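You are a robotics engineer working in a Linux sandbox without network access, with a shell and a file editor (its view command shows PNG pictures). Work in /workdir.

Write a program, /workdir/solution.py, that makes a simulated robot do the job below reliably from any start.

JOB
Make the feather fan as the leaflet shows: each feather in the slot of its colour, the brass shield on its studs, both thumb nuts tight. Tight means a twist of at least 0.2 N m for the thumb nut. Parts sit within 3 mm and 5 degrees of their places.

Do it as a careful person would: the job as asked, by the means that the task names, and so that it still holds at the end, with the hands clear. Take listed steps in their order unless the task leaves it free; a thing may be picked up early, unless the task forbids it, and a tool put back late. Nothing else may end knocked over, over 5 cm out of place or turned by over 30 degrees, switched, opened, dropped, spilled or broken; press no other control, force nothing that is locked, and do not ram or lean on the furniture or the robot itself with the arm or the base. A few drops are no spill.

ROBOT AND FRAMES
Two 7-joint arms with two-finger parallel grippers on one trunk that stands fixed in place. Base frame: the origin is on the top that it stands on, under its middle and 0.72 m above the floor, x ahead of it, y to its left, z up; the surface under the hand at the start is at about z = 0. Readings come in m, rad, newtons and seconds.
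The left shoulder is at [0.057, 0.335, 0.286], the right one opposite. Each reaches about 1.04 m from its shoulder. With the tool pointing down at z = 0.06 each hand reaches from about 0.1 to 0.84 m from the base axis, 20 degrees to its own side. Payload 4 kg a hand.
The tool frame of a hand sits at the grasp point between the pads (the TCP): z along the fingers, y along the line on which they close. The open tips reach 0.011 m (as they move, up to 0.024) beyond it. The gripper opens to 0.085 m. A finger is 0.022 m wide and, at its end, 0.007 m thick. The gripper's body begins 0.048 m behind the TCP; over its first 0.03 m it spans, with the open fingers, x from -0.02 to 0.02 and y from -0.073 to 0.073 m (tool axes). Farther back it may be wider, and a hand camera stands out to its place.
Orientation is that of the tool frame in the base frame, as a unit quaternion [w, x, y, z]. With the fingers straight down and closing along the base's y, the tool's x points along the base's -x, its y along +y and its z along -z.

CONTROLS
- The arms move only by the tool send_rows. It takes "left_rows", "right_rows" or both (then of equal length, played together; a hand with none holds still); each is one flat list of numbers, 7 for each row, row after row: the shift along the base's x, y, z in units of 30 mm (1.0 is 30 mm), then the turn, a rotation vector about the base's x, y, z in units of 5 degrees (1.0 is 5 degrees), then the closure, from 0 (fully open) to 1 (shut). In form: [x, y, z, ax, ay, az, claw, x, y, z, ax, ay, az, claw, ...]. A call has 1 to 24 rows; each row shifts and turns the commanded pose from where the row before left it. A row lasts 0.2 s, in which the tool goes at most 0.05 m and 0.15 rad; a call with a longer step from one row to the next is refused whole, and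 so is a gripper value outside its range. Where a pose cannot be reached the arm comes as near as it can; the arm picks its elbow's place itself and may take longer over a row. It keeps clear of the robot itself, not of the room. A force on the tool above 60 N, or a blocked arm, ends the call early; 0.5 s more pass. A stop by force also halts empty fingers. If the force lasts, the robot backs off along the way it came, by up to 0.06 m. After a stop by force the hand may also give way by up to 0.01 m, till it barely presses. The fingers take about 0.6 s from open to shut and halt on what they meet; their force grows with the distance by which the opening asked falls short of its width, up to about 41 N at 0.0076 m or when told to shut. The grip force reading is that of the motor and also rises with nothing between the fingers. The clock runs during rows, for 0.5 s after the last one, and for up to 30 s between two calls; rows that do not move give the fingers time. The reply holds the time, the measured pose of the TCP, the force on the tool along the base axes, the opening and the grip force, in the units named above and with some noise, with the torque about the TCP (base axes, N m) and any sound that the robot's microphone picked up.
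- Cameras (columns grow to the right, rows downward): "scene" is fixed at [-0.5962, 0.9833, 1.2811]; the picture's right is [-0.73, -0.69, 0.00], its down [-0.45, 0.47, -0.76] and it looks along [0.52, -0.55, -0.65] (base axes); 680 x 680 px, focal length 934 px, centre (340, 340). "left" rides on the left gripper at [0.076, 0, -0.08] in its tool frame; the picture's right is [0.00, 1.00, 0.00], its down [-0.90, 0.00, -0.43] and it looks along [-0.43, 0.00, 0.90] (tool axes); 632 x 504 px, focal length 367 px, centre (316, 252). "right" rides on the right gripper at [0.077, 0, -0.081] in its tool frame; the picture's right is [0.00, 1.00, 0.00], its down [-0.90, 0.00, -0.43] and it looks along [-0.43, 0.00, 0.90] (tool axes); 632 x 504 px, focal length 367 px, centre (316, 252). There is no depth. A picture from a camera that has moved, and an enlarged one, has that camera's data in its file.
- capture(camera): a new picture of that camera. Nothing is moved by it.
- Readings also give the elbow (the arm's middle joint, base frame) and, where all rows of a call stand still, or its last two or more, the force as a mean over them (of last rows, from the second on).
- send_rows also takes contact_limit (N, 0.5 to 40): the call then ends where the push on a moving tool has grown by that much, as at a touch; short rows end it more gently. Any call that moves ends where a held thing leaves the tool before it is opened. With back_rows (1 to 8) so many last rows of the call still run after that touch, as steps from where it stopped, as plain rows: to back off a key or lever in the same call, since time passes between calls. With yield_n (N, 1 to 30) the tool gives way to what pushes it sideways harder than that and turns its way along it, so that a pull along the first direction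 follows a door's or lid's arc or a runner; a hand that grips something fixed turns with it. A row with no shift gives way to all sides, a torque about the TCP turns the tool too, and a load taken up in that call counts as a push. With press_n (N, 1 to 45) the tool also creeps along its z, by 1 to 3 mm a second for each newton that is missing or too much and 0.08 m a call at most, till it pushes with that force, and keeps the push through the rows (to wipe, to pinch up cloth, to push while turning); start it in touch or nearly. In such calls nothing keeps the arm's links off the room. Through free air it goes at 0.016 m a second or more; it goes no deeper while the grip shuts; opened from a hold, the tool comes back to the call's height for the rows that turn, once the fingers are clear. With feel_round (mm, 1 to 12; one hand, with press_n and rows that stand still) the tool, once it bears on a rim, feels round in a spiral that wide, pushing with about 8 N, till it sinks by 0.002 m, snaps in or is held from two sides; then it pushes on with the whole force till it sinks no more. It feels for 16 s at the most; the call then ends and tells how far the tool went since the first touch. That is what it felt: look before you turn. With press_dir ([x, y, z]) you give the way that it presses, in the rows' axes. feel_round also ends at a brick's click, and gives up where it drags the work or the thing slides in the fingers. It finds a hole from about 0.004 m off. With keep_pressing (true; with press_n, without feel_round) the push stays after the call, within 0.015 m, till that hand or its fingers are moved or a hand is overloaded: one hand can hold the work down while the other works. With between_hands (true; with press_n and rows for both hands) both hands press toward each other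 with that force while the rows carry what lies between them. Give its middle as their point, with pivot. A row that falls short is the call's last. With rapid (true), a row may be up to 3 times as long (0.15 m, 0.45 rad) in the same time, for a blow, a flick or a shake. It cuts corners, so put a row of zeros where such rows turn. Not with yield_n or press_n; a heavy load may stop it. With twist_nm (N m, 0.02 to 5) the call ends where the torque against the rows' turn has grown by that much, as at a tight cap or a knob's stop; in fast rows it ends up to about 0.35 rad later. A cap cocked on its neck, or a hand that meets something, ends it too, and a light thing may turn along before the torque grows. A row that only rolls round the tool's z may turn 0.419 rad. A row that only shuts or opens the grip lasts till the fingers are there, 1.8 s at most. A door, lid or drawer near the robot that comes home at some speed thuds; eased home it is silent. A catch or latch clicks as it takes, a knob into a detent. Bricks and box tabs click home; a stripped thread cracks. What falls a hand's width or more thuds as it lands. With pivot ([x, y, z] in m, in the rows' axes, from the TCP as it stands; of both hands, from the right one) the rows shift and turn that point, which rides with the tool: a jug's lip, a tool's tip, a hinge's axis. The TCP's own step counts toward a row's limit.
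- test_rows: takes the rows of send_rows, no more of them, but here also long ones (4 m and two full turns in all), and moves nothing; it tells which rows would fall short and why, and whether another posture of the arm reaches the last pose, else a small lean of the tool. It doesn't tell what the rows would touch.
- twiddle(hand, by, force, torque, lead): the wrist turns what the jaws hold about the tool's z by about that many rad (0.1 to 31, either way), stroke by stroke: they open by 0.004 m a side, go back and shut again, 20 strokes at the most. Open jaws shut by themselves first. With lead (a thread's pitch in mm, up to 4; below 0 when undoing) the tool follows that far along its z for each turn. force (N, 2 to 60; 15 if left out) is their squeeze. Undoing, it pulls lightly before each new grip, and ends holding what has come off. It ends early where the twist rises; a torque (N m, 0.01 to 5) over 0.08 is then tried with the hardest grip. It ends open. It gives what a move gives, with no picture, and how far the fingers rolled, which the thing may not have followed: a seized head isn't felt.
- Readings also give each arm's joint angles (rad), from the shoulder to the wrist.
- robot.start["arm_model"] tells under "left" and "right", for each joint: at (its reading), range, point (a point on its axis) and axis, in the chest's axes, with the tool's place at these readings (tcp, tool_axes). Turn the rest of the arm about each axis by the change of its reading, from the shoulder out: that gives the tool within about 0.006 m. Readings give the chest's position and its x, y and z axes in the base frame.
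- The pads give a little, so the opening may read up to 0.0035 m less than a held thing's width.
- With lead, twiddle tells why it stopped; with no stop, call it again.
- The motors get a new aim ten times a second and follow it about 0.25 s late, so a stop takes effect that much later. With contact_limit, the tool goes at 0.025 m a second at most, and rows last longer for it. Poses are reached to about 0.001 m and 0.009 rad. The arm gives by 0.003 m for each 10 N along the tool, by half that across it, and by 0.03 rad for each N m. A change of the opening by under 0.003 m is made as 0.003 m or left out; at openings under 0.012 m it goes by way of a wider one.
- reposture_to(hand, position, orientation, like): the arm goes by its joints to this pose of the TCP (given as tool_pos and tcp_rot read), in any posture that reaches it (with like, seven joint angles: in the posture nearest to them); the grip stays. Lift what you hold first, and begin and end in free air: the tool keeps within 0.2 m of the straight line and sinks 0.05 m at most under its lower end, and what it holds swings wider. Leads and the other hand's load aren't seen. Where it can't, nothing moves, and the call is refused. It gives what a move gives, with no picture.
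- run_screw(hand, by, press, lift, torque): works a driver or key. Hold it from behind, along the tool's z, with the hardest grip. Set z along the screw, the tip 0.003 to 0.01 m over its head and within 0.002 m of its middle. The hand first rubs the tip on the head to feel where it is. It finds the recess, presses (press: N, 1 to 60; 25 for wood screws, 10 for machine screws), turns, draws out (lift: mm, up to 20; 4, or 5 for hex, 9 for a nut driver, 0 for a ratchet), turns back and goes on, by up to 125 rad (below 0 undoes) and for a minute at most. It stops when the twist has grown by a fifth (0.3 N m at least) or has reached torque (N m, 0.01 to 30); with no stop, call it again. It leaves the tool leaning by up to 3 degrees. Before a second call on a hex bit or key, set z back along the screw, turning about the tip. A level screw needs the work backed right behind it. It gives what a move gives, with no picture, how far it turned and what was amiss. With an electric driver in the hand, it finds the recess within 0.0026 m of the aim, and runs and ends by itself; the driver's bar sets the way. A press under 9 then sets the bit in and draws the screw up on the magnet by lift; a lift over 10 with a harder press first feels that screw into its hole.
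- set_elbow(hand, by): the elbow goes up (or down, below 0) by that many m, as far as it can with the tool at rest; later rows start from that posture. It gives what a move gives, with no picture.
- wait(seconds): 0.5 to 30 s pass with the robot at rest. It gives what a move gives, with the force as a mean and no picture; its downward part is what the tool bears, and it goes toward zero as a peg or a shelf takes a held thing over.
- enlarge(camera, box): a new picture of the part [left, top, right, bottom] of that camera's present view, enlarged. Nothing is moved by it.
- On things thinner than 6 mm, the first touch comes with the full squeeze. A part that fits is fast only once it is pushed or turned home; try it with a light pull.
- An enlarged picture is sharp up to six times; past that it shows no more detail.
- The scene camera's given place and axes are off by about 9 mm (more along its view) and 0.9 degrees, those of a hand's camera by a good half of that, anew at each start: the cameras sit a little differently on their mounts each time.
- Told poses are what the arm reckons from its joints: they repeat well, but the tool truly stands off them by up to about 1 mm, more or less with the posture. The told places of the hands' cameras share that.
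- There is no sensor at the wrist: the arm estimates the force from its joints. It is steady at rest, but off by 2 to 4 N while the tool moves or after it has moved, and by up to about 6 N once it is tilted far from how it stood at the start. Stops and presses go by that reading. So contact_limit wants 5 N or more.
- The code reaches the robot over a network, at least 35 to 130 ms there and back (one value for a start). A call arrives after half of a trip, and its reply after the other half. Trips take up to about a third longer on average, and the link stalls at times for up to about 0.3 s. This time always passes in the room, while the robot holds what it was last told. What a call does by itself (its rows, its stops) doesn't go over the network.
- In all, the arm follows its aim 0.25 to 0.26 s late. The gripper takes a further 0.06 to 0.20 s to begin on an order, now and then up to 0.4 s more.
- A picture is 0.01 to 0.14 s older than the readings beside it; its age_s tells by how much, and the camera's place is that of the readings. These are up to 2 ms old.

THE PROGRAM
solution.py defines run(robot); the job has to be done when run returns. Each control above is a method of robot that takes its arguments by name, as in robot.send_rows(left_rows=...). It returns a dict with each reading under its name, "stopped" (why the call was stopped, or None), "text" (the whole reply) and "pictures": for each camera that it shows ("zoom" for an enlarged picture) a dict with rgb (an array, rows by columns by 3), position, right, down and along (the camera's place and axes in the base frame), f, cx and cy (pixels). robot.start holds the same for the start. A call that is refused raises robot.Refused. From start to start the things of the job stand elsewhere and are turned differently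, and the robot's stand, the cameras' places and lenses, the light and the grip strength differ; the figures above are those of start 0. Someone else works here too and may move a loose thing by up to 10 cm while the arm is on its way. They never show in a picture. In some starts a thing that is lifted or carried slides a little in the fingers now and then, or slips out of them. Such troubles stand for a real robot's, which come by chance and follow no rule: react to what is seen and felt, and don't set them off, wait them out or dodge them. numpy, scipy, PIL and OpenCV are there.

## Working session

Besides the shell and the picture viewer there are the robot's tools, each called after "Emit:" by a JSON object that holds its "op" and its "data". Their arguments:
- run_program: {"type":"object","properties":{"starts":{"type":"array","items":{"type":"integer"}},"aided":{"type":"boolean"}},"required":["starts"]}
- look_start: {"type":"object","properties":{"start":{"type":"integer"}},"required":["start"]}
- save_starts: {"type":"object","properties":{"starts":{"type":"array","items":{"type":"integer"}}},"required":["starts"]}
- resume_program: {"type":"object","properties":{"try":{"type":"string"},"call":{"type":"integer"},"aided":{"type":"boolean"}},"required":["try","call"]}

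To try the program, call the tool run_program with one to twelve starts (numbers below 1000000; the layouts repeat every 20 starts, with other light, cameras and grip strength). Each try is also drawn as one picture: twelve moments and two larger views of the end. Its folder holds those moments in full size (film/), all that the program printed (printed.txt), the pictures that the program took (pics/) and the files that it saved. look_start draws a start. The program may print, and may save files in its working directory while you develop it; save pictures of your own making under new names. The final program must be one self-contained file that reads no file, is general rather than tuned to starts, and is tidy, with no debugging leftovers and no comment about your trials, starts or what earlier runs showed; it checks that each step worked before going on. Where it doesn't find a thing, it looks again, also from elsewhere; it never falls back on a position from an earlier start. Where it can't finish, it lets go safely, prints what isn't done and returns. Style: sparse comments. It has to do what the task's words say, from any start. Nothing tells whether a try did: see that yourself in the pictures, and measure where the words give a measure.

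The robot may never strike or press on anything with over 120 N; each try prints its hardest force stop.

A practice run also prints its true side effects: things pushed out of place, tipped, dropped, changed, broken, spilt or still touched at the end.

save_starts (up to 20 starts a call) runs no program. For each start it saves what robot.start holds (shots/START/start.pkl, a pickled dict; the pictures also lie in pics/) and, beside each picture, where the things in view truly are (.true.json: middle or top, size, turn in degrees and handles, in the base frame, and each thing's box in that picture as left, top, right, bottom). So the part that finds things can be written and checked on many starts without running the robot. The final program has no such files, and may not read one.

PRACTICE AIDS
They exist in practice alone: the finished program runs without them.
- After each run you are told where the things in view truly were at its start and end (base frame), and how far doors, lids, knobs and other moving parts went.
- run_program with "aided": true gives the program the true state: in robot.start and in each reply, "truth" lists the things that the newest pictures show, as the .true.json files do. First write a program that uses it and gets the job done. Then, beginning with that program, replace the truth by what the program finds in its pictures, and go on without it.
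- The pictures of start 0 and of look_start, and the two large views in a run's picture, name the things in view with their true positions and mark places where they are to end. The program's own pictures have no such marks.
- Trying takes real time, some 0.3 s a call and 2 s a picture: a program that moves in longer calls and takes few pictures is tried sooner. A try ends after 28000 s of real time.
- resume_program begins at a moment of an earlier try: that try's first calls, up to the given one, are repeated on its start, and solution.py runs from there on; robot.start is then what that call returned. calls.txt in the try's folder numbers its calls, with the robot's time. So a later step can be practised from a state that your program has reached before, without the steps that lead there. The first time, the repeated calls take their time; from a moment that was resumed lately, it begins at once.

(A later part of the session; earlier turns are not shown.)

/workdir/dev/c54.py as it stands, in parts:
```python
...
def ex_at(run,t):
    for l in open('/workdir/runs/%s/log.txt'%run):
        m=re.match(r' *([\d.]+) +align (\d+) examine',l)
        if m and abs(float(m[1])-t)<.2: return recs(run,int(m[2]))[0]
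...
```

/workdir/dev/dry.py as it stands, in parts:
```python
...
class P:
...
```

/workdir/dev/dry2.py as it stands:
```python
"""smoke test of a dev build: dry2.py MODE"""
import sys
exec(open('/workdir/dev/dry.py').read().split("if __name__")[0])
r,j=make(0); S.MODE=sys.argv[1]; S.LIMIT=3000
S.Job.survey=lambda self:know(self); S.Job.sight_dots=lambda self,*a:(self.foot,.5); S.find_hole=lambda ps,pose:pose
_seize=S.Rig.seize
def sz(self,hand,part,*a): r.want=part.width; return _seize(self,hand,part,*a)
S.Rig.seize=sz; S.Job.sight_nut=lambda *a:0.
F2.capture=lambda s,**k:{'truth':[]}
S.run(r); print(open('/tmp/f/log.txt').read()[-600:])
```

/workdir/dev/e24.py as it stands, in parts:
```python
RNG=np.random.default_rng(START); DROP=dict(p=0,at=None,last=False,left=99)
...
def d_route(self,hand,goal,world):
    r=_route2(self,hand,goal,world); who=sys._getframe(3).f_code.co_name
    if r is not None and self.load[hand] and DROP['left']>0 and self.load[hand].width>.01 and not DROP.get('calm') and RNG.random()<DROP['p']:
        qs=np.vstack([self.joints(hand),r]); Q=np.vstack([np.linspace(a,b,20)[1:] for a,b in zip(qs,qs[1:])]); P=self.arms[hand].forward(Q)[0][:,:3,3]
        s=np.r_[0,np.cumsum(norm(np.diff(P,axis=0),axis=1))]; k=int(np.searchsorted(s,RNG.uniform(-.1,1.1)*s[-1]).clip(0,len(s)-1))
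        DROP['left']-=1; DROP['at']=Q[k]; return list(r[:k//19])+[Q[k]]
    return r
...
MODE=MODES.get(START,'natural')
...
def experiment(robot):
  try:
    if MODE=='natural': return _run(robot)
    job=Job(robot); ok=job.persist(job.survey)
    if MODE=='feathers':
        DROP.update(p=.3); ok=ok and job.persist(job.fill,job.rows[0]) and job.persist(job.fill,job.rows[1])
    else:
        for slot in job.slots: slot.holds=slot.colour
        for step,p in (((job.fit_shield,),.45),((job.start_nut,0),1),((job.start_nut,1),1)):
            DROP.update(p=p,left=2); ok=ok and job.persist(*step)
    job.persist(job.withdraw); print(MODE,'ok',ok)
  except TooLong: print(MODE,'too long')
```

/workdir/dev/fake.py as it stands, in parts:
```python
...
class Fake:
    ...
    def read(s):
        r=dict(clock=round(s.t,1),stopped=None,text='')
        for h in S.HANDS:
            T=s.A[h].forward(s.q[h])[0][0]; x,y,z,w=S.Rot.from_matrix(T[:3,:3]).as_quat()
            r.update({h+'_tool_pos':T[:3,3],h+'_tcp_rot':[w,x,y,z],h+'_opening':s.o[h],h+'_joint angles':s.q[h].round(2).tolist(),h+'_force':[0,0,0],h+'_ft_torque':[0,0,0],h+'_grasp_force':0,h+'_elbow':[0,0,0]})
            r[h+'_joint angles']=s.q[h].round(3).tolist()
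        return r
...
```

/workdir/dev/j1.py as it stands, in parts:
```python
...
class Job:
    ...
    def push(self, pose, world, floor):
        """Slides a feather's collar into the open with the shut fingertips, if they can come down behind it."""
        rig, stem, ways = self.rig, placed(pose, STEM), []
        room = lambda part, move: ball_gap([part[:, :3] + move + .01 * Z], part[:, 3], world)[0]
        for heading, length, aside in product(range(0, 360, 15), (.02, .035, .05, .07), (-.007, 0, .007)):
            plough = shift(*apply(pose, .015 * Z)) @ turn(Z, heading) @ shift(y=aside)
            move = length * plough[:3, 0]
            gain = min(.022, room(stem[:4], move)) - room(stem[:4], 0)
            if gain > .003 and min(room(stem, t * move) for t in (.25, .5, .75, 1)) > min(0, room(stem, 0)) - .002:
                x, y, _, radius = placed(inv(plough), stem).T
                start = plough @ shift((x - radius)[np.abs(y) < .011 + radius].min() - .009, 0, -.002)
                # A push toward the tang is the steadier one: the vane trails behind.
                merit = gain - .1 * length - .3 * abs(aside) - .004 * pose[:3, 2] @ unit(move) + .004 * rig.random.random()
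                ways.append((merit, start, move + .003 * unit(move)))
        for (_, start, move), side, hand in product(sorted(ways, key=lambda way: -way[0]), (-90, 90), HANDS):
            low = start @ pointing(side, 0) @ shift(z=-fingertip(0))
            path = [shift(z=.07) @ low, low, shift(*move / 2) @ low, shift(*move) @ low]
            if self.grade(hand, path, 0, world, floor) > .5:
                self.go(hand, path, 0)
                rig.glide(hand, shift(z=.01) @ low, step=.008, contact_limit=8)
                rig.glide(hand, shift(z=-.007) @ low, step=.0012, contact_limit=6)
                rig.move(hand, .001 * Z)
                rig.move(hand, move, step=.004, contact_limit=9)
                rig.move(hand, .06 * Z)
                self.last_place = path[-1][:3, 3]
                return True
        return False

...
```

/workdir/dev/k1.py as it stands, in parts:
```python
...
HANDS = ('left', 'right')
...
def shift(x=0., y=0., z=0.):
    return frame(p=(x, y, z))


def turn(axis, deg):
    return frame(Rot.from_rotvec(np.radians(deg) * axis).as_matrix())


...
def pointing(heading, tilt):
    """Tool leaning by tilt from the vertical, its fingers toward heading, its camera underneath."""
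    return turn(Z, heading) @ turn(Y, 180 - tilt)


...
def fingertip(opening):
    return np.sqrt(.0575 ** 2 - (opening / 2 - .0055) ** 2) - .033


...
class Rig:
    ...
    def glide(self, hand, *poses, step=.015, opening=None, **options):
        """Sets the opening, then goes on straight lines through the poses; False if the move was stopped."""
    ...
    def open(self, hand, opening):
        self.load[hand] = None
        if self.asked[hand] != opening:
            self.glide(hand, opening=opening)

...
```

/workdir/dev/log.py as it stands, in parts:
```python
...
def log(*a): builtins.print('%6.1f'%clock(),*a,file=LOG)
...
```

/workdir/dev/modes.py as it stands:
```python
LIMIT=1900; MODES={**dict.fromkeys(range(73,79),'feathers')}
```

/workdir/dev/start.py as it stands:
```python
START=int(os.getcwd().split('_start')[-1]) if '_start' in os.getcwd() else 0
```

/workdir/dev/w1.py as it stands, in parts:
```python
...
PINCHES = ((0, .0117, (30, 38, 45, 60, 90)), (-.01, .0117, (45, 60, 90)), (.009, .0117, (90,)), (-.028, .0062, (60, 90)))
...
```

```bash
cd /workdir/dev; python - <<'E'
s=open('j1.py').read()
s=s.replace(".min() - .009, 0, -.002)",".min() - .009, 0, -.001)")
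s=s.replace("""        for (_, start, move), side, hand in product(sorted(ways, key=lambda way: -way[0]), (-90, 90), HANDS):
            low = start @ pointing(side, 0) @ shift(z=-fingertip(0))
""","""        leans = [np.eye(4)] + [turn(axis, angle) for axis in (X, Y) for angle in (-22, 22)]
        for (_, start, move), lean, side, hand in product(sorted(ways, key=lambda way: -way[0]), leans, (-90, 90), HANDS):
            low = start @ lean @ pointing(side, 0) @ shift(z=-fingertip(0))
""")
s=s.replace("rig.glide(hand, shift(z=-.007) @ low, step=.0012, contact_limit=6)","rig.glide(hand, shift(z=-.008) @ low, step=.0012, contact_limit=6)")
open('j1.py','w').write(s)
E
./build.sh log.py start.py modes.py e24.py; (timeout 560 python -u c55.py rec > /tmp/a0.txt 2>&1 & timeout 560 python -u c55.py mc > /tmp/a1.txt 2>&1; wait); grep -v pinch /tmp/a0.txt; echo; grep -c "pinch" /tmp/a1.txt; grep -v "pinch" /tmp/a1.txt | cut -c1-200
```

```text
1843 /workdir/solution.py
6 0 yellow [379.0, -225.6, 16.2] push left [-22.2   6. ] off-axis 136 then 2 6s
6 4 white [322.4, 325.8, 18.8] push left [ 13.7 -51.2] off-axis 28 then 6 1s
6 1 blue [354.2, 374.1, 16.5] push left [-13.7 -51.2] off-axis 13 then 8 2s
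0 0 red [341.7, 336.1, 15.4] STUCK 1s

32
[378. 266.] -20 push left [-11.5 -19.9] off-axis 80 then 0 1s
[317. 237.] 13 push right [22.2  6. ] off-axis 176 then 0 1s
[ 314. -207.] 157 push left [53.  0.] off-axis 23 then 6 1s
[360. 275.] -36 push left [-22.2  -6. ] off-axis 51 then 1 2s
[303. 230.] 176 push right [53.  0.] off-axis 5 then 0 1s
[344. 216.] 10 STUCK 9s
[ 266. -281.] 107 push left [  0. -38.] off-axis 18 then 0 1s
[275. 271.] 99 push right [-13.7 -51.2] off-axis 25 then 1 2s
```

```bash
cd /workdir/dev; python - <<'E'
s=open('e24.py').read()
s=s.replace("""        DROP['left']-=1; DROP['at']=Q[k]""","""        if MODE=='lane':
            ks=np.nonzero((np.abs(P[:,1])>.2)&(P[:,0]>.27)&(P[:,0]<.41))[0]
            if not len(ks) or who!='deliver' or sys._getframe(4).f_code.co_name=='pick_up': return r
            k=int(RNG.choice(ks))
        DROP['left']-=1; DROP['at']=Q[k]""")
s=s.replace("if MODE=='feathers':\n        DROP.update(p=.3)","if MODE in('feathers','lane'):\n        DROP.update(p=.3 if MODE=='feathers' else .45)")
s=s.replace("who=sys._getframe(3).f_code.co_name","who='deliver' if any(f.name=='deliver' for f in traceback.extract_stack()) else ''")
s=s.replace(" or sys._getframe(4).f_code.co_name=='pick_up'","")
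open('e24.py','w').write(s)
E
echo "LIMIT=2200; MODES={**dict.fromkeys(range(79,87),'lane'),**dict.fromkeys(range(87,91),'brass')}" > modes.py; ./build.sh log.py start.py modes.py e24.py; python dry2.py natural | tail -3 | cut -c1-200; grep "##" /tmp/f/log.txt | cut -c1-80; grep -i "mishap\|Trace\|None" /tmp/f/log.txt | head
```

```text
1847 /workdir/solution.py
1063.8 END []
1063.8 real 67

   0.0 ## red [300.0, 389.0] -> -40 left (-75, 42) call 0 real 15
  44.8 ## green [380.0, 357.0] -> -24 left (-165, 30) call 17 real 17
  71.9 ## brown [380.0, 295.0] -> -8 left (-165, 30) call 31 real 17
  94.4 ## brown [300.0, 265.0] -> 8 left (-165, 30) call 43 real 17
 115.1 ## green [380.0, 419.0] -> 24 left (-105, 42) call 55 real 18
 137.7 ## red [300.0, 327.0] -> 40 left (-165, 30) call 68 real 19
 159.8 ## yellow [380.0, -265.0] -> [380.0, 419.0] left (-105, 42) call 81 real 
 189.0 ## yellow [380.0, 419.0] -> 32 right (45, 35) call 97 real 41
 221.6 ## blue [300.0, -235.0] -> [380.0, 357.0] left (-165, 30) call 114 real 4
 260.3 ## blue [380.0, 357.0] -> 16 right (15, 25) call 131 real 47
 292.5 ## yellow [300.0, -297.0] -> -32 left (-45, 35) call 147 real 48
 328.7 ## white [380.0, -327.0] -> [380.0, -265.0] right (165, 30) call 162 real
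 358.5 ## white [380.0, -265.0] -> 0 left (15, 25) call 176 real 49
 392.4 ## blue [300.0, -359.0] -> [300.0, 265.0] left (-105, 42) call 192 real 5
 425.1 ## blue [300.0, 265.0] -> -16 right (15, 35) call 206 real 57
```

```bash
cd /workdir/dev; (timeout 200 python c37.py drag > /tmp/a1.txt 2>&1; cat /tmp/a1.txt | cut -c1-200); timeout 100 python dry2.py lane > /dev/null 2>&1; grep -E "@@|MISHAP|Error" /tmp/f/log.txt | head -4 | cut -c1-150; timeout 100 python dry2.py brass > /dev/null 2>&1; grep -E "@@|MISHAP|Error|fetched" /tmp/f/log.txt | head -4 | cut -c1-150
```

```text
True [0.3 0.4 0. ] ['blue'] 1
True [ 0.3 -0.1  0. ] ['blue'] 9
True [] ['red', 'green', 'brown', 'brown', 'green', 'red'] 23
 280.0 @@ FORCED DROP at [316.8 269.7 134.2  -5.6   1.4   3.4]
 410.1 @@ FORCED DROP at [ 320.4 -291.3  135.7   -0.2   -1.7   -4.5]
  26.2    fetched shield left (-30, 8) 0.0177
  28.9 @@ FORCED DROP at [ 271.7 -110.5   58.1    0.2    0.    -0.1]
  73.3    fetched thumb nut right (15, 8) 0.0254
  75.6 @@ FORCED DROP at [264.2  40.1  92.7   0.    0.2  22.7]
```

Emit:
{"op": "run_program", "data": {"starts": [79,80,81,82,83,84,85,86,87,88,89,90], "aided": true}}

```text
start 79: the program ran to its end; ended at 2205 s after 691 calls; force stops 1, the hardest at 105 N; side effects: none; picture: runs/026_start79/film.png
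truly, at the start (base frame, m): marble fan foot middle [0.31, 0.085, 0.045], turned -90.0 degrees; red feather middle [0.3, 0.389, 0.098], turned -90.0 degrees; green feather middle [0.38, 0.419, 0.098], turned -90.0 degrees; brown feather middle [0.3, 0.265, 0.098], turned -90.0 degrees; brown feather middle [0.38, 0.295, 0.098], turned -90.0 degrees; green feather middle [0.38, 0.357, 0.098], turned -90.0 degrees; red feather middle [0.3, 0.327, 0.098], turned -90.0 degrees; yellow feather middle [0.38, -0.265, 0.076], turned -90.0 degrees; blue feather middle [0.3, -0.235, 0.076], turned -90.0 degrees; white feather middle [0.38, -0.327, 0.076], turned -90.0 degrees; blue feather middle [0.3, -0.359, 0.076], turned -90.0 degrees; yellow feather middle [0.3, -0.297, 0.076], turned -90.0 degrees; brass shield middle [0.215, -0.29, 0.044], turned -90.0 degrees; thumb nut middle [0.215, 0.27, 0.016], turned -90.0 degrees; thumb nut middle [0.215, 0.34, 0.016], turned -90.0 degrees; feather fan leaflet middle [0.595, -0.3, 0.133], turned -90.0 degrees
truly, at the end (base frame, m): marble fan foot middle [0.421, 0.187, 0.048], turned -13.0 degrees; red feather middle [0.527, 0.216, 0.109], turned -14.0 degrees; green feather middle [0.375, 0.245, 0.137], turned -13.0 degrees; brown feather middle [0.413, 0.241, 0.147], turned -13.0 degrees; brown feather middle [0.459, 0.226, 0.146], turned -13.0 degrees; green feather middle [0.496, 0.223, 0.132], turned -13.0 degrees; red feather middle [0.344, 0.256, 0.116], turned -13.0 degrees; yellow feather middle [0.337, 0.273, 0.014], turned -161.0 degrees; blue feather middle [0.299, -0.234, 0.076], turned -90.0 degrees; white feather middle [0.379, -0.326, 0.076], turned -90.0 degrees; blue feather middle [0.299, -0.358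, 0.076], turned -90.0 degrees; yellow feather middle [0.299, -0.296, 0.076], turned -90.0 degrees; brass shield middle [0.214, -0.289, 0.044], turned -90.0 degrees; thumb nut middle [0.212, 0.271, 0.016], turned -90.0 degrees; thumb nut middle [0.212, 0.341, 0.016], turned -90.0 degrees; feather board middle [0.328, 0.001, 0.016], turned -90.0 degrees
lane too long

start 80: the program ran to its end; ended at 2205 s after 820 calls; force stops 0; side effects: mantel blue0 is still touched; picture: runs/026_start80/film.png
truly, at the start (base frame, m): marble fan foot middle [0.31, 0.085, 0.045], turned -90.0 degrees; red feather middle [0.3, 0.389, 0.098], turned -90.0 degrees; green feather middle [0.38, 0.419, 0.098], turned -90.0 degrees; brown feather middle [0.3, 0.265, 0.098], turned -90.0 degrees; brown feather middle [0.38, 0.295, 0.098], turned -90.0 degrees; green feather middle [0.38, 0.357, 0.098], turned -90.0 degrees; red feather middle [0.3, 0.327, 0.098], turned -90.0 degrees; yellow feather middle [0.38, -0.265, 0.076], turned -90.0 degrees; blue feather middle [0.3, -0.235, 0.076], turned -90.0 degrees; white feather middle [0.38, -0.327, 0.076], turned -90.0 degrees; blue feather middle [0.3, -0.359, 0.076], turned -90.0 degrees; yellow feather middle [0.3, -0.297, 0.076], turned -90.0 degrees; brass shield middle [0.215, -0.29, 0.044], turned -90.0 degrees; thumb nut middle [0.215, 0.27, 0.016], turned -90.0 degrees; thumb nut middle [0.215, 0.34, 0.016], turned -90.0 degrees; feather fan leaflet middle [0.602, -0.293, 0.133], turned -90.0 degrees
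truly, at the end (base frame, m): marble fan foot middle [0.31, 0.085, 0.045], turned -90.0 degrees; red feather middle [0.355, -0.009, 0.111], turned -90.0 degrees; green feather middle [0.355, 0.146, 0.132], turned 90.0 degrees; brown feather middle [0.36, 0.109, 0.144], turned -90.0 degrees; brown feather middle [0.355, 0.061, 0.144], turned -90.0 degrees; green feather middle [0.356, 0.024, 0.132], turned -90.0 degrees; red feather middle [0.362, 0.179, 0.111], turned 90.0 degrees; yellow feather middle [0.33, 0.15, 0.104], turned 90.0 degrees; blue feather middle [0.297, 0.163, 0.242], turned -107.0 degrees; white feather middle [0.329, 0.085, 0.124], turned -91.0 degrees; blue feather middle [0.329, 0.121, 0.119], turned -90.0 degrees; yellow feather middle [0.299, -0.297, 0.076], turned -90.0 degrees; brass shield middle [0.215, -0.29, 0.044], turned -90.0 degrees; thumb nut middle [0.215, 0.27, 0.016], turned -90.0 degrees; thumb nut middle [0.215, 0.34, 0.016], turned -90.0 degrees; feather board middle [0.33, 0.0, 0.016], turned -90.0 degrees
lane too long

start 81: the program ran to its end; ended at 1793 s after 663 calls; force stops 0; side effects: none; picture: runs/026_start81/film.png
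truly, at the start (base frame, m): marble fan foot middle [0.31, 0.085, 0.045], turned -90.0 degrees; red feather middle [0.3, 0.389, 0.098], turned -90.0 degrees; green feather middle [0.38, 0.419, 0.098], turned -90.0 degrees; brown feather middle [0.3, 0.265, 0.098], turned -90.0 degrees; brown feather middle [0.38, 0.295, 0.098], turned -90.0 degrees; green feather middle [0.38, 0.357, 0.098], turned -90.0 degrees; red feather middle [0.3, 0.327, 0.098], turned -90.0 degrees; yellow feather middle [0.38, -0.265, 0.076], turned -90.0 degrees; blue feather middle [0.3, -0.235, 0.076], turned -90.0 degrees; white feather middle [0.38, -0.327, 0.076], turned -90.0 degrees; blue feather middle [0.3, -0.359, 0.076], turned -90.0 degrees; yellow feather middle [0.3, -0.297, 0.076], turned -90.0 degrees; brass shield middle [0.215, -0.29, 0.044], turned -90.0 degrees; thumb nut middle [0.215, 0.27, 0.016], turned -90.0 degrees; thumb nut middle [0.215, 0.34, 0.016], turned -90.0 degrees; feather fan leaflet middle [0.606, -0.312, 0.133], turned -90.0 degrees
truly, at the end (base frame, m): marble fan foot middle [0.31, 0.085, 0.045], turned -90.0 degrees; red feather middle [0.356, -0.009, 0.111], turned -90.0 degrees; green feather middle [0.335, 0.344, 0.014], turned 14.0 degrees; brown feather middle [0.359, 0.109, 0.144], turned -90.0 degrees; brown feather middle [0.361, 0.061, 0.144], turned -90.0 degrees; green feather middle [0.359, 0.024, 0.132], turned -90.0 degrees; red feather middle [0.298, 0.325, 0.098], turned -90.0 degrees; yellow feather middle [0.38, -0.265, 0.076], turned -90.0 degrees; blue feather middle [0.301, -0.237, 0.076], turned -90.0 degrees; white feather middle [0.38, -0.327, 0.076], turned -90.0 degrees; blue feather middle [0.3, -0.359, 0.076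], turned -90.0 degrees; yellow feather middle [0.3, -0.297, 0.076], turned -90.0 degrees; brass shield middle [0.215, -0.29, 0.044], turned -90.0 degrees; thumb nut middle [0.215, 0.27, 0.016], turned -90.0 degrees; thumb nut middle [0.215, 0.34, 0.016], turned -90.0 degrees; blue duster middle [0.587, 0.42, 0.018], its own corners [[0.578, 0.432, 0.001], [0.553, 0.339, 0.001], [0.671, 0.401, 0.001], [0.606, 0.533, 0.001]], 28% lying open
lane ok False

start 82: the program ran to its end; ended at 2203 s after 849 calls; force stops 0; side effects: none; picture: runs/026_start82/film.png
truly, at the start (base frame, m): marble fan foot middle [0.31, 0.085, 0.045], turned -90.0 degrees; red feather middle [0.3, 0.389, 0.098], turned -90.0 degrees; green feather middle [0.38, 0.419, 0.098], turned -90.0 degrees; brown feather middle [0.3, 0.265, 0.098], turned -90.0 degrees; brown feather middle [0.38, 0.295, 0.098], turned -90.0 degrees; green feather middle [0.38, 0.357, 0.098], turned -90.0 degrees; red feather middle [0.3, 0.327, 0.098], turned -90.0 degrees; yellow feather middle [0.38, -0.265, 0.076], turned -90.0 degrees; blue feather middle [0.3, -0.235, 0.076], turned -90.0 degrees; white feather middle [0.38, -0.327, 0.076], turned -90.0 degrees; blue feather middle [0.3, -0.359, 0.076], turned -90.0 degrees; yellow feather middle [0.3, -0.297, 0.076], turned -90.0 degrees; brass shield middle [0.215, -0.29, 0.044], turned -90.0 degrees; thumb nut middle [0.215, 0.27, 0.016], turned -90.0 degrees; thumb nut middle [0.215, 0.34, 0.016], turned -90.0 degrees; feather fan leaflet middle [0.606, -0.282, 0.133], turned -90.0 degrees
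truly, at the end (base frame, m): marble fan foot middle [0.31, 0.085, 0.045], turned -90.0 degrees; red feather middle [0.36, -0.009, 0.111], turned -90.0 degrees; red feather middle [0.359, 0.179, 0.111], turned 90.0 degrees; blue feather middle [0.319, -0.283, 0.023], turned -94.0 degrees; white feather middle [0.38, -0.327, 0.076], turned -90.0 degrees; blue feather middle [0.3, -0.359, 0.076], turned -90.0 degrees; yellow feather middle [0.3, -0.297, 0.076], turned -90.0 degrees; brass shield middle [0.215, -0.29, 0.044], turned -90.0 degrees; thumb nut middle [0.215, 0.27, 0.016], turned -90.0 degrees; thumb nut middle [0.215, 0.34, 0.016], turned -90.0 degrees; feather fan leaflet middle [0.606, -0.282, 0.133], turned -90.0 degrees; feather board middle [0.33, 0.0, 0.016], turned -90.0 degrees
lane too long

start 83: the program ran to its end; ended at 2205 s after 792 calls; force stops 0; side effects: none; picture: runs/026_start83/film.png
truly, at the start (base frame, m): marble fan foot middle [0.31, 0.085, 0.045], turned -90.0 degrees; red feather middle [0.3, 0.389, 0.098], turned -90.0 degrees; green feather middle [0.38, 0.419, 0.098], turned -90.0 degrees; brown feather middle [0.3, 0.265, 0.098], turned -90.0 degrees; brown feather middle [0.38, 0.295, 0.098], turned -90.0 degrees; green feather middle [0.38, 0.357, 0.098], turned -90.0 degrees; red feather middle [0.3, 0.327, 0.098], turned -90.0 degrees; yellow feather middle [0.38, -0.265, 0.076], turned -90.0 degrees; blue feather middle [0.3, -0.235, 0.076], turned -90.0 degrees; white feather middle [0.38, -0.327, 0.076], turned -90.0 degrees; blue feather middle [0.3, -0.359, 0.076], turned -90.0 degrees; yellow feather middle [0.3, -0.297, 0.076], turned -90.0 degrees; brass shield middle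 [0.215, -0.29, 0.044], turned -90.0 degrees; thumb nut middle [0.215, 0.27, 0.016], turned -90.0 degrees; thumb nut middle [0.215, 0.34, 0.016], turned -90.0 degrees; feather board middle [0.33, 0.0, 0.016], turned -90.0 degrees
truly, at the end (base frame, m): marble fan foot middle [0.31, 0.085, 0.045], turned -90.0 degrees; red feather middle [0.362, -0.009, 0.111], turned -90.0 degrees; green feather middle [0.359, 0.024, 0.132], turned -90.0 degrees; brown feather middle [0.359, 0.109, 0.144], turned 90.0 degrees; brown feather middle [0.359, 0.061, 0.144], turned -90.0 degrees; green feather middle [0.359, 0.146, 0.132], turned -90.0 degrees; red feather middle [0.357, 0.179, 0.111], turned -90.0 degrees; yellow feather middle [0.329, 0.15, 0.104], turned -90.0 degrees; blue feather middle [0.328, 0.121, 0.119], turned -90.0 degrees; white feather middle [0.356, -0.164, 0.023], turned -81.0 degrees; blue feather middle [0.3, -0.359, 0.076], turned -90.0 degrees; yellow feather middle [0.33, 0.02, 0.104], turned -90.0 degrees; brass shield middle [0.215, -0.29, 0.044], turned -90.0 degrees; thumb nut middle [0.215, 0.27, 0.016], turned -90.0 degrees; thumb nut middle [0.215, 0.34, 0.016], turned -89.0 degrees; feather board middle [0.33, 0.0, 0.016], turned -90.0 degrees
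lane too long

start 84: the program ran to its end; ended at 1576 s after 611 calls; force stops 0; side effects: none; picture: runs/026_start84/film.png
truly, at the start (base frame, m): marble fan foot middle [0.31, 0.085, 0.045], turned -90.0 degrees; red feather middle [0.3, 0.389, 0.098], turned -90.0 degrees; green feather middle [0.38, 0.419, 0.098], turned -90.0 degrees; brown feather middle [0.3, 0.265, 0.098], turned -90.0 degrees; brown feather middle [0.38, 0.295, 0.098], turned -90.0 degrees; green feather middle [0.38, 0.357, 0.098], turned -90.0 degrees; red feather middle [0.3, 0.327, 0.098], turned -90.0 degrees; yellow feather middle [0.38, -0.265, 0.076], turned -90.0 degrees; blue feather middle [0.3, -0.235, 0.076], turned -90.0 degrees; white feather middle [0.38, -0.327, 0.076], turned -90.0 degrees; blue feather middle [0.3, -0.359, 0.076], turned -90.0 degrees; yellow feather middle [0.3, -0.297, 0.076], turned -90.0 degrees; brass shield middle [0.215, -0.29, 0.044], turned -90.0 degrees; thumb nut middle [0.215, 0.27, 0.016], turned -90.0 degrees; thumb nut middle [0.215, 0.34, 0.016], turned -90.0 degrees; feather fan leaflet middle [0.595, -0.3, 0.133], turned -90.0 degrees
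truly, at the end (base frame, m): marble fan foot middle [0.31, 0.085, 0.045], turned -90.0 degrees; red feather middle [0.359, -0.009, 0.111], turned -90.0 degrees; green feather middle [0.358, 0.023, 0.132], turned -90.0 degrees; brown feather middle [0.363, 0.109, 0.144], turned -90.0 degrees; brown feather middle [0.356, 0.061, 0.144], turned -90.0 degrees; green feather middle [0.358, 0.146, 0.132], turned -90.0 degrees; red feather middle [0.407, 0.341, 0.029], turned -59.0 degrees; yellow feather middle [0.38, -0.265, 0.076], turned -90.0 degrees; blue feather middle [0.3, -0.235, 0.076], turned -90.0 degrees; white feather middle [0.38, -0.327, 0.076], turned -90.0 degrees; blue feather middle [0.3, -0.359, 0.076], turned -90.0 degrees; yellow feather middle [0.3, -0.297, 0.076], turned -90.0 degrees; brass shield middle [0.215, -0.29, 0.044], turned -90.0 degrees; thumb nut middle [0.215, 0.27, 0.016], turned -90.0 degrees; thumb nut middle [0.215, 0.34, 0.016], turned -90.0 degrees; blue duster middle [0.587, 0.42, 0.018], its own corners [[0.578, 0.432, 0.001], [0.553, 0.339, 0.001], [0.671, 0.401, 0.001], [0.606, 0.533, 0.001]], 28% lying open
lane ok False

start 85: the program ran to its end; ended at 2206 s after 822 calls; force stops 0; side effects: none; picture: runs/026_start85/film.png
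truly, at the start (base frame, m): marble fan foot middle [0.31, 0.085, 0.045], turned -90.0 degrees; red feather middle [0.3, 0.389, 0.098], turned -90.0 degrees; green feather middle [0.38, 0.419, 0.098], turned -90.0 degrees; brown feather middle [0.3, 0.265, 0.098], turned -90.0 degrees; brown feather middle [0.38, 0.295, 0.098], turned -90.0 degrees; green feather middle [0.38, 0.357, 0.098], turned -90.0 degrees; red feather middle [0.3, 0.327, 0.098], turned -90.0 degrees; yellow feather middle [0.38, -0.265, 0.076], turned -90.0 degrees; blue feather middle [0.3, -0.235, 0.076], turned -90.0 degrees; white feather middle [0.38, -0.327, 0.076], turned -90.0 degrees; blue feather middle [0.3, -0.359, 0.076], turned -90.0 degrees; yellow feather middle [0.3, -0.297, 0.076], turned -90.0 degrees; brass shield middle [0.215, -0.29, 0.044], turned -90.0 degrees; thumb nut middle [0.215, 0.27, 0.016], turned -90.0 degrees; thumb nut middle [0.215, 0.34, 0.016], turned -90.0 degrees; feather fan leaflet middle [0.595, -0.3, 0.133], turned -90.0 degrees
truly, at the end (base frame, m): marble fan foot middle [0.31, 0.085, 0.045], turned -90.0 degrees; green feather middle [0.357, 0.146, 0.132], turned -90.0 degrees; brown feather middle [0.357, 0.109, 0.144], turned -90.0 degrees; brown feather middle [0.358, 0.061, 0.144], turned -90.0 degrees; red feather middle [0.357, 0.179, 0.111], turned -90.0 degrees; yellow feather middle [0.277, 0.382, 0.02], turned 168.0 degrees; blue feather middle [0.3, -0.235, 0.076], turned -90.0 degrees; white feather middle [0.38, -0.327, 0.076], turned -90.0 degrees; blue feather middle [0.3, -0.359, 0.076], turned -90.0 degrees; yellow feather middle [0.3, -0.297, 0.076], turned -90.0 degrees; brass shield middle [0.215, -0.29, 0.044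], turned -90.0 degrees; thumb nut middle [0.215, 0.27, 0.016], turned -90.0 degrees; thumb nut middle [0.215, 0.34, 0.016], turned -90.0 degrees; feather board middle [0.33, 0.0, 0.016], turned -90.0 degrees; feather fan leaflet middle [0.595, -0.3, 0.133], turned -90.0 degrees; blue duster middle [0.587, 0.42, 0.018], its own corners [[0.578, 0.432, 0.001], [0.553, 0.339, 0.001], [0.671, 0.402, 0.001], [0.605, 0.533, 0.001]], 28% lying open
lane too long

start 86: the program ran to its end; ended at 1708 s after 720 calls; force stops 0; side effects: none; picture: runs/026_start86/film.png
truly, at the start (base frame, m): marble fan foot middle [0.31, 0.085, 0.045], turned -90.0 degrees; red feather middle [0.3, 0.389, 0.098], turned -90.0 degrees; green feather middle [0.38, 0.419, 0.098], turned -90.0 degrees; brown feather middle [0.3, 0.265, 0.098], turned -90.0 degrees; brown feather middle [0.38, 0.295, 0.098], turned -90.0 degrees; green feather middle [0.38, 0.357, 0.098], turned -90.0 degrees; red feather middle [0.3, 0.327, 0.098], turned -90.0 degrees; yellow feather middle [0.38, -0.265, 0.076], turned -90.0 degrees; blue feather middle [0.3, -0.235, 0.076], turned -90.0 degrees; white feather middle [0.38, -0.327, 0.076], turned -90.0 degrees; blue feather middle [0.3, -0.359, 0.076], turned -90.0 degrees; yellow feather middle [0.3, -0.297, 0.076], turned -90.0 degrees; brass shield middle [0.215, -0.29, 0.044], turned -90.0 degrees; thumb nut middle [0.215, 0.27, 0.016], turned -90.0 degrees; thumb nut middle [0.215, 0.34, 0.016], turned -90.0 degrees; feather board middle [0.33, 0.0, 0.016], turned -90.0 degrees
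truly, at the end (base frame, m): marble fan foot middle [0.31, 0.085, 0.045], turned -90.0 degrees; red feather middle [0.36, -0.009, 0.111], turned -90.0 degrees; green feather middle [0.36, 0.146, 0.132], turned -90.0 degrees; brown feather middle [0.357, 0.109, 0.144], turned -90.0 degrees; brown feather middle [0.359, 0.061, 0.144], turned -90.0 degrees; green feather middle [0.359, 0.024, 0.132], turned -90.0 degrees; red feather middle [0.358, 0.179, 0.111], turned -90.0 degrees; yellow feather middle [0.329, 0.02, 0.104], turned -90.0 degrees; blue feather middle [0.332, 0.049, 0.119], turned -90.0 degrees; white feather middle [0.332, 0.087, 0.124], turned -90.0 degrees; blue feather middle [0.332, 0.121, 0.119], turned 90.0 degrees; yellow feather middle [0.33, 0.15, 0.104], turned -90.0 degrees; brass shield middle [0.215, -0.29, 0.044], turned -90.0 degrees; thumb nut middle [0.215, 0.27, 0.016], turned -90.0 degrees; thumb nut middle [0.215, 0.34, 0.016], turned -90.0 degrees; blue duster middle [0.587, 0.42, 0.018], its own corners [[0.578, 0.432, 0.001], [0.553, 0.339, 0.001], [0.671, 0.401, 0.001], [0.606, 0.533, 0.001]], 28% lying open
lane ok True

start 87: the program ran to its end; ended at 601 s after 238 calls; force stops 0; side effects: none; picture: runs/026_start87/film.png
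truly, at the start (base frame, m): marble fan foot middle [0.31, 0.085, 0.045], turned -90.0 degrees; red feather middle [0.3, 0.389, 0.098], turned -90.0 degrees; green feather middle [0.38, 0.419, 0.098], turned -90.0 degrees; brown feather middle [0.3, 0.265, 0.098], turned -90.0 degrees; brown feather middle [0.38, 0.295, 0.098], turned -90.0 degrees; green feather middle [0.38, 0.357, 0.098], turned -90.0 degrees; red feather middle [0.3, 0.327, 0.098], turned -90.0 degrees; yellow feather middle [0.38, -0.265, 0.076], turned -90.0 degrees; blue feather middle [0.3, -0.235, 0.076], turned -90.0 degrees; white feather middle [0.38, -0.327, 0.076], turned -90.0 degrees; blue feather middle [0.3, -0.359, 0.076], turned -90.0 degrees; yellow feather middle [0.3, -0.297, 0.076], turned -90.0 degrees; brass shield middle [0.215, -0.29, 0.044], turned -90.0 degrees; thumb nut middle [0.215, 0.27, 0.016], turned -90.0 degrees; thumb nut middle [0.215, 0.34, 0.016], turned -90.0 degrees; feather fan leaflet middle [0.595, -0.3, 0.133], turned -90.0 degrees
truly, at the end (base frame, m): marble fan foot middle [0.31, 0.085, 0.045], turned -90.0 degrees; red feather middle [0.3, 0.389, 0.098], turned -90.0 degrees; green feather middle [0.38, 0.419, 0.098], turned -90.0 degrees; brown feather middle [0.3, 0.265, 0.098], turned -90.0 degrees; brown feather middle [0.38, 0.295, 0.098], turned -90.0 degrees; green feather middle [0.38, 0.357, 0.098], turned -90.0 degrees; red feather middle [0.3, 0.327, 0.098], turned -90.0 degrees; yellow feather middle [0.38, -0.265, 0.076], turned -90.0 degrees; blue feather middle [0.3, -0.235, 0.076], turned -90.0 degrees; white feather middle [0.38, -0.327, 0.076], turned -90.0 degrees; blue feather middle [0.3, -0.359, 0.076], turned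 -90.0 degrees; yellow feather middle [0.3, -0.297, 0.076], turned -90.0 degrees; brass shield middle [0.289, 0.036, 0.067], turned -77.0 degrees; thumb nut middle [0.215, 0.27, 0.016], turned -90.0 degrees; thumb nut middle [0.215, 0.34, 0.016], turned -90.0 degrees; blue duster middle [0.587, 0.42, 0.018], its own corners [[0.578, 0.432, 0.001], [0.553, 0.339, 0.001], [0.671, 0.401, 0.001], [0.606, 0.533, 0.001]], 28% lying open
brass ok False

start 88: the program ran to its end; ended at 1530 s after 489 calls; force stops 0; side effects: none; picture: runs/026_start88/film.png
truly, at the start (base frame, m): marble fan foot middle [0.31, 0.085, 0.045], turned -90.0 degrees; red feather middle [0.3, 0.389, 0.098], turned -90.0 degrees; green feather middle [0.38, 0.419, 0.098], turned -90.0 degrees; brown feather middle [0.3, 0.265, 0.098], turned -90.0 degrees; brown feather middle [0.38, 0.295, 0.098], turned -90.0 degrees; green feather middle [0.38, 0.357, 0.098], turned -90.0 degrees; red feather middle [0.3, 0.327, 0.098], turned -90.0 degrees; yellow feather middle [0.38, -0.265, 0.076], turned -90.0 degrees; blue feather middle [0.3, -0.235, 0.076], turned -90.0 degrees; white feather middle [0.38, -0.327, 0.076], turned -90.0 degrees; blue feather middle [0.3, -0.359, 0.076], turned -90.0 degrees; yellow feather middle [0.3, -0.297, 0.076], turned -90.0 degrees; brass shield middle [0.215, -0.29, 0.044], turned -90.0 degrees; thumb nut middle [0.215, 0.27, 0.016], turned -90.0 degrees; thumb nut middle [0.215, 0.34, 0.016], turned -90.0 degrees; feather fan leaflet middle [0.595, -0.3, 0.133], turned -90.0 degrees
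truly, at the end (base frame, m): marble fan foot middle [0.31, 0.085, 0.045], turned -90.0 degrees; red feather middle [0.3, 0.389, 0.098], turned -90.0 degrees; green feather middle [0.38, 0.419, 0.098], turned -90.0 degrees; brown feather middle [0.3, 0.265, 0.098], turned -90.0 degrees; brown feather middle [0.38, 0.295, 0.098], turned -90.0 degrees; green feather middle [0.38, 0.357, 0.098], turned -90.0 degrees; red feather middle [0.3, 0.327, 0.098], turned -90.0 degrees; yellow feather middle [0.38, -0.265, 0.076], turned -90.0 degrees; blue feather middle [0.3, -0.235, 0.076], turned -90.0 degrees; white feather middle [0.38, -0.327, 0.076], turned -90.0 degrees; blue feather middle [0.3, -0.359, 0.076], turned -90.0 degrees; yellow feather middle [0.3, -0.297, 0.076], turned -90.0 degrees; brass shield middle [0.283, 0.086, 0.058], turned -90.0 degrees; thumb nut middle [0.272, 0.017, 0.046], turned -15.0 degrees; thumb nut middle [0.221, 0.157, 0.021], turned 93.0 degrees; blue duster middle [0.587, 0.42, 0.018], its own corners [[0.578, 0.432, 0.001], [0.553, 0.339, 0.001], [0.671, 0.401, 0.001], [0.606, 0.533, 0.001]], 28% lying open
brass ok False

start 89: the program ran to its end; ended at 1570 s after 480 calls; force stops 0; side effects: none; picture: runs/026_start89/film.png
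truly, at the start (base frame, m): marble fan foot middle [0.31, 0.085, 0.045], turned -90.0 degrees; red feather middle [0.3, 0.389, 0.098], turned -90.0 degrees; green feather middle [0.38, 0.419, 0.098], turned -90.0 degrees; brown feather middle [0.3, 0.265, 0.098], turned -90.0 degrees; brown feather middle [0.38, 0.295, 0.098], turned -90.0 degrees; green feather middle [0.38, 0.357, 0.098], turned -90.0 degrees; red feather middle [0.3, 0.327, 0.098], turned -90.0 degrees; yellow feather middle [0.38, -0.265, 0.076], turned -90.0 degrees; blue feather middle [0.3, -0.235, 0.076], turned -90.0 degrees; white feather middle [0.38, -0.327, 0.076], turned -90.0 degrees; blue feather middle [0.3, -0.359, 0.076], turned -90.0 degrees; yellow feather middle [0.3, -0.297, 0.076], turned -90.0 degrees; brass shield middle [0.215, -0.29, 0.044], turned -90.0 degrees; thumb nut middle [0.215, 0.27, 0.016], turned -90.0 degrees; thumb nut middle [0.215, 0.34, 0.016], turned -90.0 degrees; feather fan leaflet middle [0.595, -0.3, 0.133], turned -90.0 degrees
truly, at the end (base frame, m): marble fan foot middle [0.31, 0.085, 0.045], turned -90.0 degrees; red feather middle [0.3, 0.389, 0.098], turned -90.0 degrees; green feather middle [0.38, 0.419, 0.098], turned -90.0 degrees; brown feather middle [0.3, 0.265, 0.098], turned -90.0 degrees; brown feather middle [0.38, 0.295, 0.098], turned -90.0 degrees; green feather middle [0.38, 0.357, 0.098], turned -90.0 degrees; red feather middle [0.3, 0.327, 0.098], turned -90.0 degrees; yellow feather middle [0.38, -0.265, 0.076], turned -90.0 degrees; blue feather middle [0.3, -0.235, 0.076], turned -90.0 degrees; white feather middle [0.38, -0.327, 0.076], turned -90.0 degrees; blue feather middle [0.3, -0.359, 0.076], turned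 -90.0 degrees; yellow feather middle [0.3, -0.297, 0.076], turned -90.0 degrees; brass shield middle [0.284, 0.084, 0.058], turned -90.0 degrees; thumb nut middle [0.272, 0.017, 0.046], turned -155.0 degrees; thumb nut middle [0.279, 0.057, 0.041], turned 112.0 degrees; feather fan leaflet middle [0.595, -0.3, 0.133], turned -90.0 degrees
brass ok False

start 90: the program ran to its end; ended at 969 s after 364 calls; force stops 0; side effects: none; picture: runs/026_start90/film.png
truly, at the start (base frame, m): marble fan foot middle [0.31, 0.085, 0.045], turned -90.0 degrees; red feather middle [0.3, 0.389, 0.098], turned -90.0 degrees; green feather middle [0.38, 0.419, 0.098], turned -90.0 degrees; brown feather middle [0.3, 0.265, 0.098], turned -90.0 degrees; brown feather middle [0.38, 0.295, 0.098], turned -90.0 degrees; green feather middle [0.38, 0.357, 0.098], turned -90.0 degrees; red feather middle [0.3, 0.327, 0.098], turned -90.0 degrees; yellow feather middle [0.38, -0.265, 0.076], turned -90.0 degrees; blue feather middle [0.3, -0.235, 0.076], turned -90.0 degrees; white feather middle [0.38, -0.327, 0.076], turned -90.0 degrees; blue feather middle [0.3, -0.359, 0.076], turned -90.0 degrees; yellow feather middle [0.3, -0.297, 0.076], turned -90.0 degrees; brass shield middle [0.215, -0.29, 0.044], turned -90.0 degrees; thumb nut middle [0.215, 0.27, 0.016], turned -90.0 degrees; thumb nut middle [0.215, 0.34, 0.016], turned -90.0 degrees; feather fan leaflet middle [0.595, -0.3, 0.133], turned -90.0 degrees
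truly, at the end (base frame, m): marble fan foot middle [0.31, 0.085, 0.045], turned -90.0 degrees; red feather middle [0.3, 0.389, 0.098], turned -90.0 degrees; green feather middle [0.38, 0.419, 0.098], turned -90.0 degrees; brown feather middle [0.3, 0.265, 0.098], turned -90.0 degrees; brown feather middle [0.38, 0.295, 0.098], turned -90.0 degrees; green feather middle [0.38, 0.357, 0.098], turned -90.0 degrees; red feather middle [0.3, 0.327, 0.098], turned -90.0 degrees; yellow feather middle [0.38, -0.265, 0.076], turned -90.0 degrees; blue feather middle [0.3, -0.235, 0.076], turned -90.0 degrees; white feather middle [0.38, -0.327, 0.076], turned -90.0 degrees; blue feather middle [0.3, -0.359, 0.076], turned -90.0 degrees; yellow feather middle [0.3, -0.297, 0.076], turned -90.0 degrees; brass shield middle [0.285, 0.059, 0.068], turned -83.0 degrees; thumb nut middle [0.215, 0.27, 0.016], turned -90.0 degrees; thumb nut middle [0.215, 0.34, 0.016], turned -90.0 degrees; feather fan leaflet middle [0.595, -0.3, 0.133], turned -90.0 degrees
brass ok False
```

```bash
cd /workdir/dev; for f in k1 w1 j1 v2; do cp $f.py old/${f}_026.py; done
cat > sm.sh <<'E'
#!/bin/sh
# sm.sh RUN: short story of a run
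grep -E "@@|MISHAP|ODD|# (push|set_down|shelve|follow_board)|examined|seized.* 0\.00[4-8]|force" ../runs/$1/log.txt | sed -E 's/  */ /g; s/array//g; s/call.*//; s/true-est//; s/ feather//g; s/, \(.feather board.*//; s/examined \(\(\[([^ ]* *[^ ]* *[^ ]* *[^ ]*) [^]]*\]\),.*\] (yaw.*)/ex \1 \2/; s/FORCED DROP at (\[[^ ]* [^ ]* [^ ]*).*/\1/; s/MISHAP go the (.*) slipped in the (.*) hand/slip \1 \2/' | cut -c1-${2:-110}
E
chmod +x sm.sh; ./sm.sh 026_start79 | tail -32
```

```text
 477.9 ex 319.6, 241.6, 32.1, 60.8, yaw -13.0 tilt 90')
 760.0 @@ [292.4 233.4 115.3
 763.4 slip yellow right [0.0204, 0.0]
 772.9 ODD [('yellow', [0.26, 0.278, 0.014], -163.0, 93)
 833.5 ex 273.4, 235.1, 15.4, -60.2, yaw -163.0 tilt 93')
 877.9 seized right (-180, 90) 0.0072 29.0
 880.4 # set_down 
 956.1 ex  297.1, -137. , yaw 60.0 tilt 93')
1082.0 @@ [323.2 308.2 113.2
1085.7 slip yellow left [0.0, 0.0204]
1102.0 ODD [('yellow', [0.364, 0.258, 0.014], -136.0, 93)
1160.3 ex 334.4, 291. , 16.4, yaw -136.0 tilt 93')
1160.3 # push 
1178.2 stop {} stopped (left hand): the force on the tool passed its limit at 105 N (the readings are fro F [0
1243.6 examined None
1341.3 examined None
1378.4 examined None
1403.8 MISHAP recover a yellow is not to be found [0.0852, 0.0852]
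1437.9 ODD [('marble fan foot', [0.421, 0.187, 0.048], -13.0, 2), ('red', [0.527, 0.216, 0.109], -14.0, 46), (
1497.9 examined None
1629.1 examined None
1629.1 MISHAP recover a yellow is not to be found [0.0852, 0.0852]
1666.6 ODD [('marble fan foot', [0.421, 0.187, 0.048], -13.0, 2), ('red', [0.527, 0.216, 0.109], -14.0, 46), (
1725.2 examined None
1822.4 examined None
1859.9 examined None
1885.2 MISHAP recover a yellow is not to be found [0.0852, 0.0852]
1919.3 ODD [('marble fan foot', [0.421, 0.187, 0.048], -13.0, 2), ('red', [0.527, 0.216, 0.109], -14.0, 46), (
1979.0 examined None
2073.6 MISHAP recover a yellow is not to be found [0.0852, 0.0852]
2107.2 ODD [('marble fan foot', [0.421, 0.187, 0.048], -13.0, 2), ('red', [0.527, 0.216, 0.109], -14.0, 46), (
2166.6 examined None
```

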